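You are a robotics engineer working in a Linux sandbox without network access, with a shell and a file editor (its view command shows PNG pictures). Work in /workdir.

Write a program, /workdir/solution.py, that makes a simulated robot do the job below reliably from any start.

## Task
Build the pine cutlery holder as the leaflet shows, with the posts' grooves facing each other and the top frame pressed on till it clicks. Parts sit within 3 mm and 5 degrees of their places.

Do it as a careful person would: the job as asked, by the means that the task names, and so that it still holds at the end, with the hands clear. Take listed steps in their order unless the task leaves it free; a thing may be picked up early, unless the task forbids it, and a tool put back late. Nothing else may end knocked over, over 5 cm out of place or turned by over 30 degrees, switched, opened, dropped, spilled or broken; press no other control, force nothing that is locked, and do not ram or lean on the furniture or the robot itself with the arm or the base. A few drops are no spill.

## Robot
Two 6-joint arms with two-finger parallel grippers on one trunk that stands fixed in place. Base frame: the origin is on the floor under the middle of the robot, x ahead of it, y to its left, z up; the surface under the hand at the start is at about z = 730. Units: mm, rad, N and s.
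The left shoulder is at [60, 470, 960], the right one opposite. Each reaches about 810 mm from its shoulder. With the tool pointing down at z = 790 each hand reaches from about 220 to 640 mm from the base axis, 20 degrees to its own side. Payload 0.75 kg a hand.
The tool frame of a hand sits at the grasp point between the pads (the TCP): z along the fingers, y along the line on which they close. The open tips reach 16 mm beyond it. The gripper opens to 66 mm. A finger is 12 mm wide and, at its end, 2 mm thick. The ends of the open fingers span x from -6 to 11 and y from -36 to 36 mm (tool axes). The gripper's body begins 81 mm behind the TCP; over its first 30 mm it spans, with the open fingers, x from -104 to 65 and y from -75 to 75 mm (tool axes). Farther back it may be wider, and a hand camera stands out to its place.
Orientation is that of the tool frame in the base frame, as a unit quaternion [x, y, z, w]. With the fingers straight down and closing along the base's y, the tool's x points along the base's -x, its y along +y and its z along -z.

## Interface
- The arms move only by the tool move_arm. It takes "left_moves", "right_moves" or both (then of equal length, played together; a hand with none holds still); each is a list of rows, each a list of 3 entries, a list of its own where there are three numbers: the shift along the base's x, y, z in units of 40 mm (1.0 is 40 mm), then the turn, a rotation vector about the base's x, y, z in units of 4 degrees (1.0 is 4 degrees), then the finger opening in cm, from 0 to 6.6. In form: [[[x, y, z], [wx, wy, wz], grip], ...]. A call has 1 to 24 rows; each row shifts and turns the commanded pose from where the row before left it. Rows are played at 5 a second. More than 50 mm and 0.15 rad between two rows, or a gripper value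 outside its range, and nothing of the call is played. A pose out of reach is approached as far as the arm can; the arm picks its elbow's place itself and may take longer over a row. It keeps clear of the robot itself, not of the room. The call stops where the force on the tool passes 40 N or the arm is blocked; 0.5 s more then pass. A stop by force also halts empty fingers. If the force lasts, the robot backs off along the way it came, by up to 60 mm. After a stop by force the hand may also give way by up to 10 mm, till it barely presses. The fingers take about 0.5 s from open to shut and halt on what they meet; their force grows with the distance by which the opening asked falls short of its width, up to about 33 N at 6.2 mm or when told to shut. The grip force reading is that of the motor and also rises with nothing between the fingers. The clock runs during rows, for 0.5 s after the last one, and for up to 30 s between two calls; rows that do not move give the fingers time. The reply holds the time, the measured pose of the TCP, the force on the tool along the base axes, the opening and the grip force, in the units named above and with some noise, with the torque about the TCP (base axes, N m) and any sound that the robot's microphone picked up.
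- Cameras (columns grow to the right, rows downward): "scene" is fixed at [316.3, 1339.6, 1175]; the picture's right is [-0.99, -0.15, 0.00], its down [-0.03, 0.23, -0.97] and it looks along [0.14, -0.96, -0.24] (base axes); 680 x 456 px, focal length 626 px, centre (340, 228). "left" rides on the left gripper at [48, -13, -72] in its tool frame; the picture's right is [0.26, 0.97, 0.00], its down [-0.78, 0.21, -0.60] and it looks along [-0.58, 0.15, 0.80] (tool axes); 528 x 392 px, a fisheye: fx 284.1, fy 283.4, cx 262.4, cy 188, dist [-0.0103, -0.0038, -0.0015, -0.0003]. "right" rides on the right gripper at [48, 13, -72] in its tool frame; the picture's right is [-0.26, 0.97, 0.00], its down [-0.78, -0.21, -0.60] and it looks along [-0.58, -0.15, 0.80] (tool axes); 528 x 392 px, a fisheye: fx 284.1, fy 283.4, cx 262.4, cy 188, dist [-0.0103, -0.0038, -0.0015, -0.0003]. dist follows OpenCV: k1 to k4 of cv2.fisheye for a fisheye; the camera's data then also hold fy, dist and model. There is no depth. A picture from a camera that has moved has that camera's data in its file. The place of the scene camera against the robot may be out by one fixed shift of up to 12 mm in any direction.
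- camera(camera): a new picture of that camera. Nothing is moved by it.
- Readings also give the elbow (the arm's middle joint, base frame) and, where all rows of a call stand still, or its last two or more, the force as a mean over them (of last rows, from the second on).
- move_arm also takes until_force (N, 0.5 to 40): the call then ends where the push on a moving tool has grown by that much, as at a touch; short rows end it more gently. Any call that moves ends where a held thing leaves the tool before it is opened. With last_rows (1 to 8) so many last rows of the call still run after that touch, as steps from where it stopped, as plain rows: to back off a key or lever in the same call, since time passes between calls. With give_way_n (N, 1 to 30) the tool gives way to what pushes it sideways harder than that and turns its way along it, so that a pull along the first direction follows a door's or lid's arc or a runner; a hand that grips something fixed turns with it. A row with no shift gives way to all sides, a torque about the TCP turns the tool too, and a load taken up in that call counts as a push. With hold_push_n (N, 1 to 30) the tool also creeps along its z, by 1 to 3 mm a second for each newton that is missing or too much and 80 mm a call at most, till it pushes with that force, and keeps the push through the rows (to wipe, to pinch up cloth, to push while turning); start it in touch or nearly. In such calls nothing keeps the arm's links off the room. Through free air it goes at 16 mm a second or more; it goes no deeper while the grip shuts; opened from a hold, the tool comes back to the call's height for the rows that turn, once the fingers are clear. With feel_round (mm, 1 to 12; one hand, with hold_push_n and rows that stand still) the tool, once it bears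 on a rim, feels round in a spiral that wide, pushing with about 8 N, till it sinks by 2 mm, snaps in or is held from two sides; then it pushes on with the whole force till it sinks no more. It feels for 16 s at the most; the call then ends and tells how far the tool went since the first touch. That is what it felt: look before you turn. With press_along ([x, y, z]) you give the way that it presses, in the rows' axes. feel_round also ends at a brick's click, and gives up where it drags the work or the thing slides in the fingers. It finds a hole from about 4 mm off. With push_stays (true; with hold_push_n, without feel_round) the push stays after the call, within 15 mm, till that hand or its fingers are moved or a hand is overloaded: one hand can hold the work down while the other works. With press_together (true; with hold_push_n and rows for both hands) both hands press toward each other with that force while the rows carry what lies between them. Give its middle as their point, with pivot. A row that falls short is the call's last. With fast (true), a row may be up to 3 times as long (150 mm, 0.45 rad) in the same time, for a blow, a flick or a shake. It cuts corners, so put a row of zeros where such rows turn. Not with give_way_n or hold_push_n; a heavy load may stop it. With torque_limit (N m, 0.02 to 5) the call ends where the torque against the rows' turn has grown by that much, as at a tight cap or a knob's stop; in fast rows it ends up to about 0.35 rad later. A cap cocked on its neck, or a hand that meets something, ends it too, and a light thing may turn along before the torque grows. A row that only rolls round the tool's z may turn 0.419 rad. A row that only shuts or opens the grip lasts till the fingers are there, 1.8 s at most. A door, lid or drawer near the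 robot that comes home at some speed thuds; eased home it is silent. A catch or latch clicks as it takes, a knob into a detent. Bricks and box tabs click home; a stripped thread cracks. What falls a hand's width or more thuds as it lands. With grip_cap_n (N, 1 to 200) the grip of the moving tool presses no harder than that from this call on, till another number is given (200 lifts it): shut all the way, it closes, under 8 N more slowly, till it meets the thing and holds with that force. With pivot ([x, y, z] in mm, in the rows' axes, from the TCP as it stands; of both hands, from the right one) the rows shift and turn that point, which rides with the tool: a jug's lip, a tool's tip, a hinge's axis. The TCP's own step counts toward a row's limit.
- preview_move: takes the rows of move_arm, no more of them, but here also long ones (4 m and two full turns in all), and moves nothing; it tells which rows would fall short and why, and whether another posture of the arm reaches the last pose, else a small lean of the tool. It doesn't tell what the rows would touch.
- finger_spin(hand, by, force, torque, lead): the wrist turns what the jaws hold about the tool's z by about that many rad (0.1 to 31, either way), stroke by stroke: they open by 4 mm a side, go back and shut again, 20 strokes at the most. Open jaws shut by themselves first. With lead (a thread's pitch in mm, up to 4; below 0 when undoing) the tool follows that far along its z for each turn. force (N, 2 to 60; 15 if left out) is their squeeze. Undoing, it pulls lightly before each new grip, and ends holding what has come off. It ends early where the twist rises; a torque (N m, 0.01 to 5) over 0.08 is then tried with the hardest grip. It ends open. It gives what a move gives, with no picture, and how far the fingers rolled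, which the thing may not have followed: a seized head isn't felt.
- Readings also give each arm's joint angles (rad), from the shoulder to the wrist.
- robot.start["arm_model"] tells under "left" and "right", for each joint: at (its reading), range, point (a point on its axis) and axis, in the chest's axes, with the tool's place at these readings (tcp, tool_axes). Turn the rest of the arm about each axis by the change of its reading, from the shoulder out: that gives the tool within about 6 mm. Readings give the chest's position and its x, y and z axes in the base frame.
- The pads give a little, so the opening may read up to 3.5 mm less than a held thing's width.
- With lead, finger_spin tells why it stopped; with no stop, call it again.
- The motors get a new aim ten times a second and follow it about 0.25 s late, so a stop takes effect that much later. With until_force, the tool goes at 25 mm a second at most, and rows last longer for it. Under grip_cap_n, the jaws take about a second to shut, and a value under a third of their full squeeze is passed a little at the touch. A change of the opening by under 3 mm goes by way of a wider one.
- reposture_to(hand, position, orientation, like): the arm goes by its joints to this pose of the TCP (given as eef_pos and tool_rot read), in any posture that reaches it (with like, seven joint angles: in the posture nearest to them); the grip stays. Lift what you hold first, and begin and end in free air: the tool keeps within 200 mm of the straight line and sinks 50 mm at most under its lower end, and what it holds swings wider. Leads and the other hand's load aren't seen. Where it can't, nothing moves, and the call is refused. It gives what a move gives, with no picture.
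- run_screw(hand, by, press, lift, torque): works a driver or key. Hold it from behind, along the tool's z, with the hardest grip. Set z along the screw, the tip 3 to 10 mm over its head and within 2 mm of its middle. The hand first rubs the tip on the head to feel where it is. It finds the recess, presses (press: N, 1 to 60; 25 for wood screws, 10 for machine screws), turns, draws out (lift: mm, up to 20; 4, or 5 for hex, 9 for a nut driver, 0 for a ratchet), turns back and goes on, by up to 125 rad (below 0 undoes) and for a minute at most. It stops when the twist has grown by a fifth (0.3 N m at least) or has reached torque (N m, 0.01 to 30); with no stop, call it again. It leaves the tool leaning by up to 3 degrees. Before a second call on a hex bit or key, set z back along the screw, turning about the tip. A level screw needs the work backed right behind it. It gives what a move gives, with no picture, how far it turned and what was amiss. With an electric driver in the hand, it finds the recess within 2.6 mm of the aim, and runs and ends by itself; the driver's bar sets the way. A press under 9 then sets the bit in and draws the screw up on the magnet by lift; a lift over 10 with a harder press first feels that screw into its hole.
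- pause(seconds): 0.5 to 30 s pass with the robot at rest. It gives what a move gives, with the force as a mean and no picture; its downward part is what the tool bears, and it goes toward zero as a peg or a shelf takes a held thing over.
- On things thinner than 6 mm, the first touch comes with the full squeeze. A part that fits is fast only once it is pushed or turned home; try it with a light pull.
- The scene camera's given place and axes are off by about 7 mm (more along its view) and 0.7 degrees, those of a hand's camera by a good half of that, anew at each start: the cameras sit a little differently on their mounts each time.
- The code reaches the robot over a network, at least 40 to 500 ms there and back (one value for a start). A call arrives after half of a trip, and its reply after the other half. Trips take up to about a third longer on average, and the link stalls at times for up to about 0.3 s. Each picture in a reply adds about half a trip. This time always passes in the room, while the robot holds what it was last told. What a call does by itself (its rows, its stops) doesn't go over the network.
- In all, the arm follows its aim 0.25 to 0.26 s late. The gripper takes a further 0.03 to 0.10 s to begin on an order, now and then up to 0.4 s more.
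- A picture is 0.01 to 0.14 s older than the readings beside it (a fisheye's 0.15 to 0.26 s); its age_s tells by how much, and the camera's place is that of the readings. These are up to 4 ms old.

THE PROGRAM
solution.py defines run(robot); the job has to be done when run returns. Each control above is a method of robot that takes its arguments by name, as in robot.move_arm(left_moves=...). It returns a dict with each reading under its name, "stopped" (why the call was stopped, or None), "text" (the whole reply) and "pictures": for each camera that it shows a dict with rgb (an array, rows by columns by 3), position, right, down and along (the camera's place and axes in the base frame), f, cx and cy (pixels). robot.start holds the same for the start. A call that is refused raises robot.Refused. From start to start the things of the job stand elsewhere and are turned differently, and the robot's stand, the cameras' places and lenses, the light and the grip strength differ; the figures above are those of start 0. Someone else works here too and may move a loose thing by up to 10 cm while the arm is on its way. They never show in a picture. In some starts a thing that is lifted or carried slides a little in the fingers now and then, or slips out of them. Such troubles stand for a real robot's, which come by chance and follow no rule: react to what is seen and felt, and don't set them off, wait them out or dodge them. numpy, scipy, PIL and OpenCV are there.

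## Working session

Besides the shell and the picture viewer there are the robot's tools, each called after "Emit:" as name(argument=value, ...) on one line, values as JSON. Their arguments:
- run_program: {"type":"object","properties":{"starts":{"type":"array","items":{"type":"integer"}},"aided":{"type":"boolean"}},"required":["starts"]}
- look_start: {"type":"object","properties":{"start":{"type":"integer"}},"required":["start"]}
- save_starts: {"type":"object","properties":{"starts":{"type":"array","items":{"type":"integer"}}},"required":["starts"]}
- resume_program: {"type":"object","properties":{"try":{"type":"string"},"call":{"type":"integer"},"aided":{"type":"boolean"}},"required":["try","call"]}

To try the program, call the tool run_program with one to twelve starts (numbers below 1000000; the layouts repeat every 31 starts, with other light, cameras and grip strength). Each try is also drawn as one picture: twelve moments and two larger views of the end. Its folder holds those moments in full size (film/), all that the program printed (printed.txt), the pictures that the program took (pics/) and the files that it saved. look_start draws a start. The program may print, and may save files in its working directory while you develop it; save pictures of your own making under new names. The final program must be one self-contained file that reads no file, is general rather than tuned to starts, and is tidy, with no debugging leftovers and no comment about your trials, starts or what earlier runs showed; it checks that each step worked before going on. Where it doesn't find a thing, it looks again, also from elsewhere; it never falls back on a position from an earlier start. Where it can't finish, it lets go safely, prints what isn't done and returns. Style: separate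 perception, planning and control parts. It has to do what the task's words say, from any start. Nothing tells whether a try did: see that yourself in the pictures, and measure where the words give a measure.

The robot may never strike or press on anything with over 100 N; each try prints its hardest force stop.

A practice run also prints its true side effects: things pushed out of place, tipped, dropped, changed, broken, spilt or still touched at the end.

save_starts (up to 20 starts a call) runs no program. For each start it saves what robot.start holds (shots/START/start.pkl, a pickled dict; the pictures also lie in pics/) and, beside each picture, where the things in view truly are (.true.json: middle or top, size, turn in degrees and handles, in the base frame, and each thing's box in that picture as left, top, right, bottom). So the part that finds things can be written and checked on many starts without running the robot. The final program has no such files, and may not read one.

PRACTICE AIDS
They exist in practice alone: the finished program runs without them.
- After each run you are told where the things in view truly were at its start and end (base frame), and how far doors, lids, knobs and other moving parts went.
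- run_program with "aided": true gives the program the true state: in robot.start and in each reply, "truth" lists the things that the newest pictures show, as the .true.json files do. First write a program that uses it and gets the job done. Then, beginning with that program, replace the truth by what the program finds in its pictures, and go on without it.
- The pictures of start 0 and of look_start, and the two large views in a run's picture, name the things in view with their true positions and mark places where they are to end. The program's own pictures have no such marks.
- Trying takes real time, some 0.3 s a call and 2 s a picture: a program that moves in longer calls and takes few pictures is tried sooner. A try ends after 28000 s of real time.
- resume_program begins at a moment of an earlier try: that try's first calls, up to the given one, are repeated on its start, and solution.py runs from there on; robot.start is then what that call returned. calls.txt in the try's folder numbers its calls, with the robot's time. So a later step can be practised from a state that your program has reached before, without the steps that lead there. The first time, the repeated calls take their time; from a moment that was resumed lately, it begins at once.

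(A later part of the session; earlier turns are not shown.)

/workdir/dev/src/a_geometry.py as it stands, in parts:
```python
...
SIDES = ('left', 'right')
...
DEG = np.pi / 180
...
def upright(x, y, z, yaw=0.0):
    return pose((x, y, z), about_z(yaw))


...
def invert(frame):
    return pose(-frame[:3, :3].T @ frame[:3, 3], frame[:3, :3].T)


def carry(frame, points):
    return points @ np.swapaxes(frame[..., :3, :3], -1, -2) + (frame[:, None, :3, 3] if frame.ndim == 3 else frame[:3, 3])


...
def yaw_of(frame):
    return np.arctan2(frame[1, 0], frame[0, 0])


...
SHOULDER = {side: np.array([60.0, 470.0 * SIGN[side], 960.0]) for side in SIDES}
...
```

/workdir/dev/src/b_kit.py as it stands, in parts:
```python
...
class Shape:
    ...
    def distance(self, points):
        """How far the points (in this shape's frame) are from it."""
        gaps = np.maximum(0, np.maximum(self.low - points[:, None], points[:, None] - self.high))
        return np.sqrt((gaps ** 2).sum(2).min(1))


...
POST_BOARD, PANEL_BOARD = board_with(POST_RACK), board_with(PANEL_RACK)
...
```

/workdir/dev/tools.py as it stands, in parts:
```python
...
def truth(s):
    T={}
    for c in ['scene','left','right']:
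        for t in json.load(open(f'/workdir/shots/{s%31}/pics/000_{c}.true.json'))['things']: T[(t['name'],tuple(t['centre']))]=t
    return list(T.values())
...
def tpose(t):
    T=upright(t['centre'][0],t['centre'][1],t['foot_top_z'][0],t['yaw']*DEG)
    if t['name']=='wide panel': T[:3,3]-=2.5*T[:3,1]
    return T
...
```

```bash
cd /workdir; cat dev/src/e_control.py dev/tools.py dev/build.py dev/lib.py dev/x1.py dev/t12.py
```

```text
# ======================================================================================
# Control
# ======================================================================================

STIFFNESS = np.array([50, 112, 110, 25, 25, 10]) * 1e3      # N mm for each rad that a joint is pushed aside
FRICTION = np.array([4, 11, 7, 2, 1.5, 3.5]) * 1e-3         # rad by which a joint trails its aim


def sag(side, joints):
    """How far the arm's weight turns each joint from its aim."""
    tool, axes, _ = arm_chain(side, joints)
    hand = axes @ np.cross(tool[:3, 2], -Z)
    fore, upper = np.sin(joints[1] + joints[2]), np.sin(joints[1] + .197)
    return 1e-3 * np.array([0, 17 * upper + 10 * fore, 8 * fore + 4 * hand[2], 6 * hand[3], 8 * hand[4], 0])


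def eased(count):
    return (1 - np.cos(np.linspace(0, np.pi, count + 1)[1:])) / 2


class Arm:
    """One arm's command, and by how much it has to lead the soft, sticky joints.

    The lead is the sag, plus friction in the way that a joint moves, plus a bias. The last two are
    learnt from where the joints come to rest.
    """

    def __init__(self, side, reply):
        self.side, self.grip = side, 66.0
        self.bias, self.friction = np.zeros(6), FRICTION.copy()
        self.doubt = np.tile(np.diag([3e-3, 1.5e-3]) ** 2, (6, 1, 1))
        self.command = tool_at(side, self.led(read_joints(reply, side), 0))

    def led(self, joints, way, force=None):
        lead = self.bias + self.friction * way - sag(self.side, joints)
        if force is not None:
            tool, axes, points = arm_chain(self.side, joints)
            lead += np.cross(axes, tool[:3, 3] + force[1] - points) @ force[0] / STIFFNESS
        return joints + lead

    def learn(self, before, wanted, reached, way):
        for j in range(6):
            self.doubt[j] += np.diag([3e-3, 2e-3]) ** 2 * (np.abs(wanted - before).max() + .01)
            if way[j]:
                sense = np.array([1, way[j]])
                gain = self.doubt[j] @ sense / (sense @ self.doubt[j] @ sense + 4e-4 ** 2)
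                change = gain * (wanted[j] - reached[j])
                self.bias[j] += change[0]
                self.friction[j] = np.clip(self.friction[j] + change[1], .3 * FRICTION[j], 2 * FRICTION[j])
                self.doubt[j] -= np.outer(gain, sense @ self.doubt[j])

    def rows_to(self, joints):
        """The rows of move_arm that take the command to these joint angles."""
        target = tool_at(self.side, joints)
        shift, spin = target[:3, 3] - self.command[:3, 3], turn_vector(target[:3, :3] @ self.command[:3, :3].T)
        count = int(1 + max(np.linalg.norm(shift) / 48, np.linalg.norm(spin) / .145))
        self.command = target
        return [[list(shift / count / 40), list(spin / count / (4 * DEG)), self.grip / 10]] * count


class Hands:
    """Moves the arms by poses as they truly are, and takes their pictures."""

    def __init__(self, robot, scene):
        self.robot, self.scene, self.reply = robot, scene, robot.start
        self.arms = {side: Arm(side, robot.start) for side in SIDES}
        self.white = dict.fromkeys(SIDES)

    def call(self, name, **arguments):
        self.reply = getattr(self.robot, name)(**arguments)
        self.scene.joints = {side: read_joints(self.reply, side) for side in SIDES}
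        return self.reply

    def picture(self, side):
        picture = Picture(self.robot.camera(camera=side)['pictures'][side], self.reply, side, self.white[side])
        self.scene.take_in(picture)
        return picture

    def play(self, side, rows, **options):
        for start in range(0, len(rows), 24):
            self.call('move_arm', **{side + '_moves': rows[start:start + 24]}, **options)

    def follow(self, side, path, force=None, free=True, rest=True):
        """Takes the joints along a path of readings, leading each in the way that it has to go."""
        arm, before = self.arms[side], self.scene.joints[side]
        rows, last, way = [], before, np.zeros(6)
        for joints in path:
            moving = np.abs(joints - last) > 2.5e-4
            way, last = np.where(moving, np.sign(joints - last), way), np.where(moving, joints, last)
            rows += arm.rows_to(arm.led(joints, way, force))
        if rest:
            rows += 2 * arm.rows_to(arm.led(path[-1], way, force)) + arm.rows_to(arm.led(path[-1], .3 * way, force))
        self.play(side, rows)
        if free:
            arm.learn(before, path[-1], self.scene.joints[side], way)

    def readings_for(self, side, tool):
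        return joints_for(side, tool) - self.scene.offsets[side]

    def glide(self, side, tool, speed=20.0, **options):
        """Moves the tool along a straight line, by about so many mm a row."""
        start = self.scene.pose(side)
        way = invert(start) @ tool
        count = int(1 + max(np.linalg.norm(way[:3, 3]), 250 * np.linalg.norm(turn_vector(way[:3, :3]))) / speed)
        self.follow(side, [self.readings_for(side, blend(start, tool, share)) for share in eased(count)], **options)

    def set_grip(self, side, opening):
        arm = self.arms[side]
        arm.grip = opening
        self.play(side, [[[0, 0, 0], [0, 0, 0], opening / 10]])


import pickle, json, time, sys
np.set_printoptions(suppress=True,precision=2,linewidth=200)
def sheet(ims,cols,fn,scale=1.0):
    ims=[cv2.resize(i,None,fx=scale,fy=scale,interpolation=cv2.INTER_AREA if scale<1 else cv2.INTER_CUBIC) for i in ims]
    h=max(i.shape[0] for i in ims);w=max(i.shape[1] for i in ims); rows=(len(ims)+cols-1)//cols
    o=np.zeros((h*rows,w*cols,3),np.uint8)
    for k,i in enumerate(ims): o[k//cols*h:k//cols*h+i.shape[0],k%cols*w:k%cols*w+i.shape[1]]=i
    cv2.imwrite(fn,o[...,::-1])
def draw(scene,pic,sc=1.5,gamma=.7,crop=None,text='',dots=True):
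    im=(255*(pic.rgb/255.)**gamma).astype(np.uint8); im[~pic.clear,2]=np.minimum(im[~pic.clear,2].astype(int)+40,255)
    x0,y0,x1,y1=crop or (0,0,im.shape[1],im.shape[0])
    im=cv2.resize(im[y0:y1,x0:x1],None,fx=sc,fy=sc,interpolation=cv2.INTER_CUBIC)
    for b in scene.bodies() if dots else ():
        i=scene.in_sight(pic,b,b.shape.points)
        for u in pic.project(carry(scene.sighting(pic,b)[0],b.shape.points[i])):
            cv2.circle(im,tuple((((u-[x0,y0]+.5)*sc-.5)*16).astype(int)),8,(0,255,0),-1,cv2.LINE_AA,4)
    cv2.putText(im,text,(4,14),0,.5,(255,255,0),1)
    return im
def truth(s):
    T={}
    for c in ['scene','left','right']:
        for t in json.load(open(f'/workdir/shots/{s%31}/pics/000_{c}.true.json'))['things']: T[(t['name'],tuple(t['centre']))]=t
    return list(T.values())
def shot(s): return pickle.load(open(f'/workdir/shots/{s}/start.pkl','rb'))
def tpose(t):
    T=upright(t['centre'][0],t['centre'][1],t['foot_top_z'][0],t['yaw']*DEG)
    if t['name']=='wide panel': T[:3,3]-=2.5*T[:3,1]
    return T
def six(T): return np.r_[T[:3,3],turn_vector(T[:3,:3])/DEG]
def kit_scene(o):
    S=Scene({s:read_joints(o,s) for s in SIDES}); B={}
    for n,sh,rack in(('post board',POST_BOARD,POST_RACK),('panel board',PANEL_BOARD,PANEL_RACK)):
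        B[n]=S.add(n,sh)
        for k,(p,x,y,yaw) in enumerate(rack):
            nm={POST:'post',WIDE_PANEL:'wide',NARROW_PANEL:'narrow'}[p]+str(k); B[nm]=S.add(nm,p)
            S.put(B[nm],B[n],upright(x,y,BOARD_THICKNESS,yaw),spread(.7,.2,.4,.7))
    B['pine base']=S.add('pine base',BASE); B['top frame']=S.add('top frame',FRAME)
    return S,B
import sys,glob
def source(extra=()):
    return ''.join(open(f).read() for f in sorted(glob.glob('/workdir/dev/src/*.py'))+list(extra))
if __name__=='__main__':
    open('/workdir/solution.py','w').write(source(sys.argv[1:]).rstrip()+'\n')
"""dev: all of src in this namespace, plus drawing and truth helpers"""
import glob as _g, pickle, json, sys, time
for _f in sorted(_g.glob('/workdir/dev/src/*.py')): exec(compile(open(_f).read(),_f,'exec'))
exec(open('/workdir/dev/tools.py').read())
exec(open('/workdir/dev/tools.py').read())
def extra(o): return [l for l in o['text'].split('\n') if not l.startswith(('left_','right_','time','chest','left joints','right joints'))]
def run(robot):
    S,B=kit_scene(robot.start); H=Hands(robot,S); log=[]; rng=np.random.default_rng(0)
    def repo(side,T):
        o=H.call('reposture_to',hand=side,position=list(T[:3,3]),orientation=list(Rotation.from_matrix(T[:3,:3]).as_quat()))
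        q=joints_for(side,T); print('repo',side,o['time'],(S.joints[side]-q)*1e3,'sag',sag(side,q)*1e3,o['stopped'],extra(o)); H.arms[side].command=T.copy()
    def pic(side,tag): o=dict(H.reply); o.update(robot.camera(camera=side)); log.append((tag,side,o))
    def jgo(side,q):
        q0=S.joints[side]; n=int(2+np.abs(q-q0).max()/.07); H.follow(side,[q0+(q-q0)*s for s in eased(n)])
    for side in SIDES:
        s=SIGN[side]; repo(side,hand_pose([300,330*s,1080],0)); pic(side,'survey')
    for side in SIDES:
        s=SIGN[side]
        for p,h,l in(([330,250*s,1000],-20*s,0),([350,150*s,960],-50*s,10),([330,400*s,980],20*s,0)):
            H.glide(side,hand_pose(p,h*DEG,l*DEG)); pic(side,'survey')
        H.glide(side,hand_pose([330,330*s,980],0,-30*DEG))
        for g in(66,50,35,20,8):
            H.set_grip(side,g); pic(side,'finger')
        H.set_grip(side,66)
    for side in SIDES:
        s=SIGN[side]; a=H.arms[side]
        for k in range(25):
            while True:
                r=rng.uniform(330,660); az=rng.uniform(-65,-5)*s
                T=hand_pose([60+r*np.cos(az*DEG),s*470+r*np.sin(az*DEG),rng.uniform(900,960)],(az+rng.uniform(-50,50))*DEG,rng.uniform(0,30)*DEG); q=joints_for(side,T)
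                if q is not None and q[2]>.6 and q[4]>.45 and 250<T[0,3]<520 and s*T[1,3]>-60: break
            w=rng.choice([-1,1],6); jgo(side,q-w*.04); lead=a.led(q,w); jgo(side,q); log.append(('id',side,q,w,lead,S.joints[side]))
            if extra(H.reply): print(extra(H.reply))
            if k%5==0:
                out=[]
                for m in range(3):
                    T=pose(rng.uniform(-2,2,3)*[1,1,0]-[0,0,3])@T
                    for i in range(3):
                        H.glide(side,T); out.append(np.linalg.norm((carry(S.pose(side),Z*80)-carry(T,Z*80))[:2]))
                print(np.array(out),a.bias*1e3,a.friction*1e3)
        jgo(side,joints_for(side,hand_pose([300,400*s,1000],0)))
    pickle.dump(log,open('log.pkl','wb'))
from lib import *
ims=[]
for run,st in(('010_start0',0),('010_start16',16)):
    log=pickle.load(open(f'runs/{run}/log.pkl','rb')); o=shot(st); S,B=kit_scene(o); TT={t['name']:tpose(t) for t in truth(st)}
    seen={s:[] for s in SIDES}; white={}
    for l in log:
        if l[0]!='survey': continue
        side=l[1]; t0=time.time(); p=Picture(l[2]['pictures'][side],l[2],side); S.take_in(p); S.fit_mount(p); seen[side].append(p)
        n='post board' if side=='left' else 'panel board'
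        if S.bodies(): S.fit([p],S.bodies())
        if not B[n].known: print(n,S.locate([p],B[n],np.array([420,260 if side=='left' else -300,730]),160,np.arange(-115,-64,10)*DEG,20,6),S.last)
        for m,c,rad in(('pine base',[430,-20,730],180),('top frame',[420,-380,738],200)):
            if not B[m].known and B['panel board'].known: print(m,S.locate([p],B[m],np.array(c),rad,np.arange(0,180,10)*DEG),S.last)
        print(side,round(time.time()-t0,2),'white',p.white,'off',S.offsets[side]*1e3,[tuple(np.round(S.support([p],B[k]),2).tolist()) for k in(n,'pine base') if B[k].known])
        if st==16: ims.append(draw(S,p,1))
    for k,b in B.items():
        if k in TT and b.known: print(k,six(invert(TT[k])@S.pose(b)))
        elif b.known: print(k,six(b.local))
sheet(ims,3,'view/a.png')
```

```bash
cd /workdir; ls start0/pics runs/010_start0 runs/010_start0/film| head -60; cat shots/0/pics/000_scene.true.json | head -c 5000
```

```text
runs/010_start0:
calls.txt
film
film.png
log.pkl
pics
printed.txt
solution.py

runs/010_start0/film:
00_0s.png
01_25s.png
02_47s.png
03_72s.png
04_98s.png
05_123s.png
06_157s.png
07_201s.png
08_253s.png
09_319s.png
10_398s.png
11_476s.png

start0/pics:
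000_left.json
000_left.png
000_right.json
000_right.png
000_scene.json
000_scene.png
{"time_s": 0.0, "things": [{"name": "pine base", "centre": [480.0, 100.0, 740.0], "size": [160.0, 110.0, 20.0], "yaw": 98.0, "tilt": 0, "foot_top_z": [730.0, 750.0], "box": [327, 271, 382, 305]}, {"name": "corner post", "centre": [395.0, 462.0, 793.0], "size": [18.0, 18.0, 109.0], "yaw": 0.0, "tilt": 0, "foot_top_z": [738.0, 847.0], "box": [373, 301, 386, 364]}, {"name": "corner post", "centre": [394.0, 396.0, 793.0], "size": [18.0, 18.0, 109.0], "yaw": -90.0, "tilt": 0, "foot_top_z": [738.0, 847.0], "box": [378, 286, 390, 346]}, {"name": "corner post", "centre": [394.0, 330.0, 793.0], "size": [18.0, 18.0, 109.0], "yaw": 180.0, "tilt": 0, "foot_top_z": [738.0, 847.0], "box": [382, 273, 393, 329]}, {"name": "corner post", "centre": [393.0, 264.0, 793.0], "size": [18.0, 18.0, 109.0], "yaw": 0.0, "tilt": 0, "foot_top_z": [738.0, 847.0], "box": [385, 262, 396, 315]}, {"name": "wide panel", "centre": [477.0, 362.0, 782.0], "size": [115.0, 11.0, 88.0], "yaw": 90.0, "tilt": 0, "foot_top_z": [738.0, 825.0], "box": [326, 279, 342, 354]}, {"name": "wide panel", "centre": [562.0, 361.0, 782.0], "size": [115.0, 11.0, 88.0], "yaw": 90.0, "tilt": 0, "foot_top_z": [738.0, 825.0], "box": [274, 278, 295, 351]}, {"name": "narrow panel", "centre": [370.0, -128.0, 782.0], "size": [65.0, 6.0, 88.0], "yaw": -86.0, "tilt": 0, "foot_top_z": [738.0, 825.0], "box": [410, 220, 414, 255]}, {"name": "narrow panel", "centre": [455.0, -122.0, 782.0], "size": [65.0, 6.0, 88.0], "yaw": -86.0, "tilt": 0, "foot_top_z": [738.0, 825.0], "box": [375, 220, 378, 255]}, {"name": "narrow panel", "centre": [539.0, -117.0, 782.0], "size": [65.0, 6.0, 88.0], "yaw": -86.0, "tilt": 0, "foot_top_z": [738.0, 825.0], "box": [339, 220, 344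, 254]}, {"name": "top frame", "centre": [369.0, -272.0, 752.0], "size": [146.0, 94.0, 28.0], "yaw": -107.0, "tilt": 0, "foot_top_z": [738.0, 766.0], "box": [388, 231, 440, 252]}, {"name": "post board", "centre": [479.0, 362.0, 743.0], "size": [290.0, 270.0, 26.0], "yaw": -90.0, "tilt": 0, "foot_top_z": [730.0, 756.0], "box": [231, 306, 419, 390]}, {"name": "panel board", "centre": [459.0, -197.0, 743.0], "size": [290.0, 270.0, 26.0], "yaw": -86.0, "tilt": 0, "foot_top_z": [730.0, 756.0], "box": [318, 235, 434, 270]}]}
```

View /workdir/start0/pics/000_scene.png

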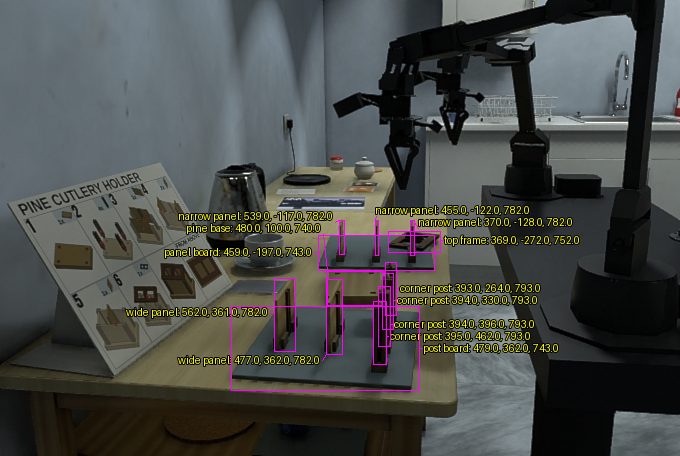

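```bash
cd /workdir; sed -i "s/TT={t\['name'\]:tpose(t) for t in truth(st)}/TT={t['name']:tpose(t) for t in truth(st) if 'foot_top_z' in t}/" dev/t12.py; python dev/t12.py 2>&1 | tail -40
```

```text
right 0.19 white [0.05 0.3 ] off [  8.01  -4.31  -1.52 -38.57  -0.2  -45.55] [(51.0, 1.0, 0.96), (122.0, 0.8, 0.98)]
right 0.15 white [0.04 0.25] off [  8.5   -4.06  -1.58 -42.25  -0.01 -43.23] [(21.0, 0.95, 0.94), (0.0, 0.0, 0.0)]
post board [ 5.47  7.3  -0.15 -0.08  0.01 -1.07]
post0 [-101.18  -84.75    7.98    0.26   -0.13   89.8 ]
post1 [-34.69 -84.8    8.06   0.17  -0.03   0.34]
post2 [ 31.82 -84.57   7.97   0.18  -0.02 -89.77]
post3 [ 98.36 -84.68   7.95  -0.17  -0.16  90.08]
wide4 [  -0.26    0.76    8.05   -0.07    0.53 -179.57]
wide5 [  -0.26   85.86    8.11    0.03    0.56 -179.74]
panel board [ 6.44  1.08  0.05  0.01  0.05 -1.06]
narrow0 [-75.13 -84.68   7.98   0.06  -0.15   0.06]
narrow1 [-75.31   0.22   8.11  -0.17   0.21  -0.06]
narrow2 [-75.37  85.31   8.02  -0.32   0.39   0.15]
pine base [-5.94 -3.66  0.01 -0.14  0.02 -0.99]
top frame [  4.98   2.36   0.1    0.12   0.   179.76]
post board True (np.float64(337.0), np.float64(0.7329376854599406), np.float64(0.8884401705364039))
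left 0.28 white [0.08 0.27] off [  5.6   -8.98  -1.65 -72.66 -31.59 -70.64] [(68.0, 0.75, 0.98)]
panel board True (np.float64(184.0), np.float64(0.8967391304347826), np.float64(0.9461247637051039))
pine base True (np.float64(41.0), np.float64(0.8780487804878049), np.float64(1.0))
top frame True (np.float64(131.0), np.float64(0.9694656488549618), np.float64(0.7764705882352941))
right 2.13 white [0.06 0.27] off [ 10.09 -13.07   8.82  53.61  13.96   9.52] [(75.0, 0.85, 0.97), (41.0, 0.88, 1.0)]
left 0.17 white [0.08 0.27] off [ 30.98   1.38  -4.23 -69.12 -38.21 -38.83] [(68.0, 0.96, 0.98), (0.0, 0.0, 0.0)]
left 0.23 white [0.08 0.26] off [ 41.95   7.13 -11.21 -72.74 -32.38 -28.44] [(58.0, 0.98, 0.98), (136.0, 0.4, 0.7)]
left 0.15 white [0.09 0.29] off [ 42.14   8.39 -15.64 -79.21 -32.69 -27.35] [(31.0, 0.84, 0.97), (0.0, 0.0, 0.0)]
right 0.15 white [0.06 0.27] off [-15.59 -11.84  12.42  48.82  14.54 -21.92] [(73.0, 0.75, 0.93), (137.0, 0.42, 0.75)]
right 0.2 white [0.07 0.29] off [-23.29 -10.18  11.96  47.75  13.95 -33.67] [(34.0, 0.82, 0.93), (127.0, 0.31, 0.66)]
right 0.18 white [0.05 0.25] off [-26.45  -8.24   6.62  53.43  14.07 -38.54] [(68.0, 0.99, 0.97), (68.0, 0.28, 0.82)]
post board [ 2.57  5.78  0.06 -0.09  0.02 -1.08]
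post0 [-100.11  -85.1     7.91   -0.09   -0.04   90.05]
post1 [-33.82 -85.26   7.99  -0.17  -0.16  -0.49]
post2 [ 32.41 -84.73   8.26   0.31   0.01 -90.31]
post3 [ 98.28 -85.72   8.1   -0.3    0.23  90.  ]
wide4 [  0.24   0.64   8.08  -0.16  -0.41 179.98]
wide5 [  0.21  85.95   7.98  -0.17  -0.14 179.77]
panel board [ 3.79 -5.23 -0.15  0.03  0.04 -0.77]
narrow0 [-74.77 -84.58   7.92   0.03  -0.04   0.12]
narrow1 [-74.92   0.46   8.05  -0.12   0.11   0.12]
narrow2 [-75.12  85.34   8.05  -0.28   0.19   0.32]
pine base [-26.15 -19.79  -0.11   0.01   0.06 -91.03]
top frame [-8.38  0.82  0.04  0.   -0.01 -1.27]
```

View /workdir/view/a.png

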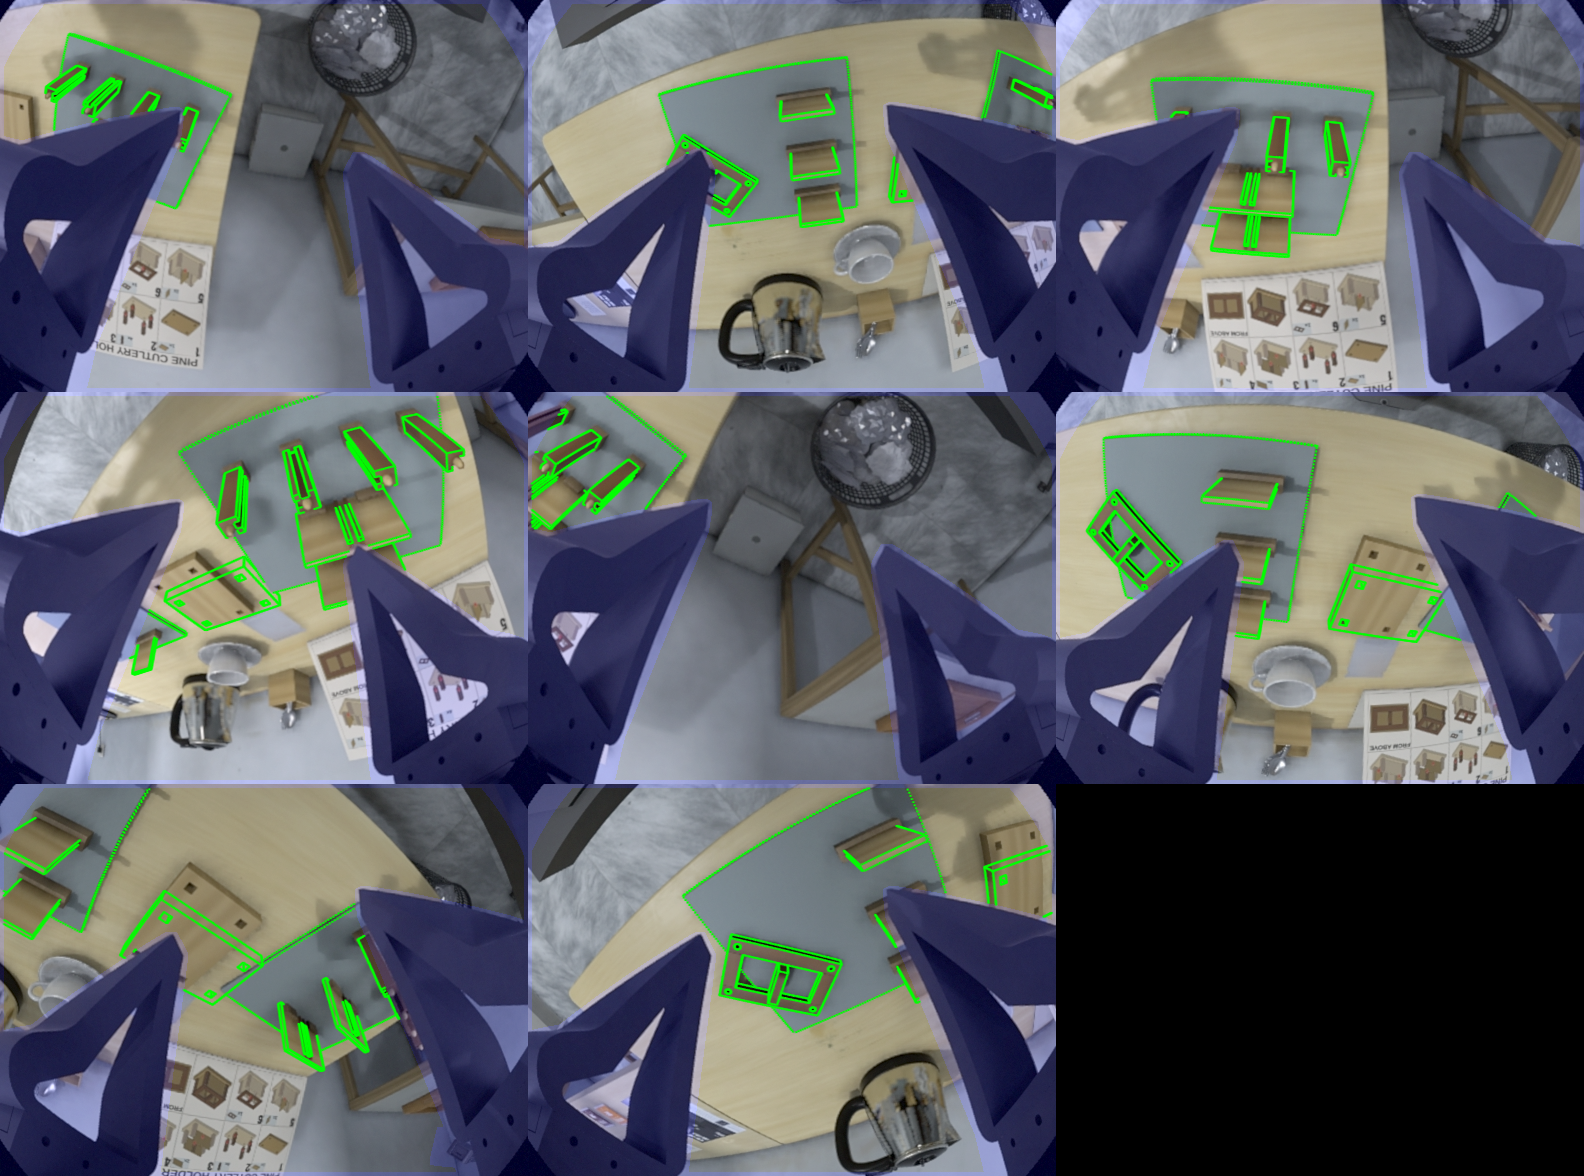

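```bash
cd /workdir; cat > dev/t13.py <<'E'
from lib import *
def rect(T,hx,hy,n=12):
    s=np.linspace(-1,1,n); p=np.r_[np.c_[s,s*0+1],np.c_[s,s*0-1],np.c_[s*0+1,s],np.c_[s*0-1,s]]*[hx,hy]
    return carry(T,np.c_[p,np.zeros(len(p))+4])
def need(side,p,head,ztcp,offs=(0,)):
    best=99
    for off in offs:
      for lean in np.arange(0,50,2.5):
        for sg in (1,-1):
            d=np.array([np.cos(head),np.sin(head),0])*sg
            w=np.r_[p[:2],ztcp]-d*off-200*(d*np.sin(lean*DEG)-Z*np.cos(lean*DEG))
            if np.linalg.norm(w-SHOULDER[side])<592: best=min(best,lean)
        if best<99: break
    return best
for st in range(31):
    TT={t['name']:tpose(t) for t in truth(st) if 'foot_top_z' in t}
    b=TT['pine base']; pb,nb=TT['post board'],TT['panel board']
    def leans(b):
        y=yaw_of(b)
        po=max(min(need('left',carry(b,np.array([i*62,j*37,0.])),y+k*np.pi/2,850) for k in(0,1)) for i in(-1,1) for j in(-1,1))
        wi=max(need('left',carry(b,np.array([0,j*37,0.])),y,925,(25,)) for j in(-1,1))
        na=max(need('right',carry(b,np.array([i*62,0,0.])),y+np.pi/2,925,(10,)) for i in(-1,1))
        return po,wi,na
    near=min(rect(pb,145,135)[:,0].min(),rect(nb,145,135)[:,0].min())
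    near=nb[0,3]-150
    best=None
    for yaw in range(-90,90,15):
        for y in np.arange(-200,160,10):
            T=upright(0,y,730,yaw*DEG); T[0,3]=near-rect(T,80,55)[:,0].min()
            r=rect(T,80,55)
            if min(POST_BOARD.distance(carry(invert(pb),r)).min(),PANEL_BOARD.distance(carry(invert(nb),r)).min())<6: continue
            l=leans(T); c=max(l)+.2*sum(l)
            if best is None or c<best[0]: best=(c,T,l)
    pick=max(need('right',carry(nb,np.array([-75,85,0.])),yaw_of(nb),850,(10,)),0), need('right',TT['top frame'][:3,3],yaw_of(TT['top frame'])+np.pi/2,800), need('left',carry(pb,np.array([0,85,0.])),yaw_of(pb),850,(25,))
    print(st,'base',b[:2,3].round(),round(yaw_of(b)/DEG),'dist',[round(np.linalg.norm((b[:3,3]-SHOULDER[s])[:2])) for s in SIDES],'now',np.array(leans(b)),'best',best[1][:2,3].round(),round(yaw_of(best[1])/DEG),np.array(best[2]),'picks',np.array(pick), 'boards',pb[:2,3].round(),nb[:2,3].round())
E
python dev/t13.py
```

```text
0 base [480. 100.] 98 dist [560, 708] now [17.5  0.  99. ] best [406.  60.] -30 [ 7.5  0.  17.5] picks [5. 0. 0.] boards [479. 362.] [ 459. -197.]
1 base [ 470. -154.] 118 dist [747, 518] now [99.  47.5  0. ] best [352. -90.] -90 [42.5 20.   0. ] picks [0. 0. 0.] boards [462. 148.] [ 447. -436.]
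2 base [428. -59.] -43 dist [644, 552] now [40. 20.  0.] best [335. -10.] 0 [12.5  5.   0. ] picks [0. 0. 0.] boards [394. 202.] [ 405. -340.]
3 base [457.  28.] -89 dist [594, 637] now [32.5 15.  99. ] best [302.  20.] -30 [0. 0. 0.] picks [0. 0. 0.] boards [408. 306.] [ 355. -230.]
4 base [307.  54.] -152 dist [484, 579] now [ 0.   0.  32.5] best [202.  10.] -90 [0. 0. 0.] picks [0. 0. 0.] boards [313. 312.] [ 297. -232.]
5 base [ 468. -100.] 158 dist [701, 551] now [99.  99.   2.5] best [360. -90.] -90 [45.  22.5  0. ] picks [0. 0. 0.] boards [471. 151.] [ 455. -340.]
6 base [522. -74.] 10 dist [714, 608] now [99 99 99] best [352. -60.] -90 [32.5 12.5  0. ] picks [0. 0. 0.] boards [450. 172.] [ 447. -381.]
7 base [496.  -8.] 76 dist [647, 635] now [99 99 99] best [345.  30.] -15 [5. 0. 5.] picks [0. 0. 0.] boards [429. 268.] [ 403. -308.]
8 base [532. -41.] 3 dist [696, 638] now [99 99 99] best [450.   0.] -45 [27.5  7.5 12.5] picks [0. 0. 0.] boards [514. 251.] [ 505. -290.]
9 base [360. -67.] 102 dist [615, 502] now [32.5 12.5  0. ] best [285. -10.] 0 [2.5 0.  0. ] picks [0. 0. 0.] boards [392. 199.] [ 355. -340.]
10 base [ 382. -103.] -4 dist [657, 488] now [99. 99.  0.] best [214. -80.] -90 [17.5  0.   0. ] picks [0. 0. 0.] boards [302. 154.] [ 309. -331.]
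11 base [379.  22.] 129 dist [550, 586] now [10.  0. 10.] best [205.   0.] -90 [0. 0. 0.] picks [0. 0. 0.] boards [309. 289.] [ 300. -243.]
12 base [386.  93.] 173 dist [498, 651] now [ 0.   0.  32.5] best [312.  40.] -30 [0. 0. 0.] picks [0. 0. 0.] boards [401. 364.] [ 365. -200.]
13 base [ 497. -101.] -37 dist [719, 572] now [99.  42.5  5. ] best [391. -80.] -60 [37.5 15.   0. ] picks [ 0.   0.  22.5] boards [513. 163.] [ 453. -385.]
14 base [523.  66.] -173 dist [614, 708] now [45. 30. 99.] best [404.  70.] -30 [ 5.  0. 20.] picks [10.  0.  0.] boards [440. 331.] [ 457. -175.]
15 base [359. -62.] 3 dist [610, 506] now [30. 99.  0.] best [285.   0.] 0 [0. 0. 0.] picks [0. 0. 0.] boards [406. 223.] [ 355. -326.]
16 base [ 523. -130.] 171 dist [758, 574] now [99. 99. 20.] best [390. -90.] -60 [40.  17.5  0. ] picks [ 0.  0. 99.] boards [506. 138.] [ 452. -399.]Traceback (most recent call last):
  File "/workdir/dev/t13.py", line 17, in <module>
    b=TT['pine base']; pb,nb=TT['post board'],TT['panel board']
                                              ~~^^^^^^^^^^^^^^^
KeyError: 'panel board'
```

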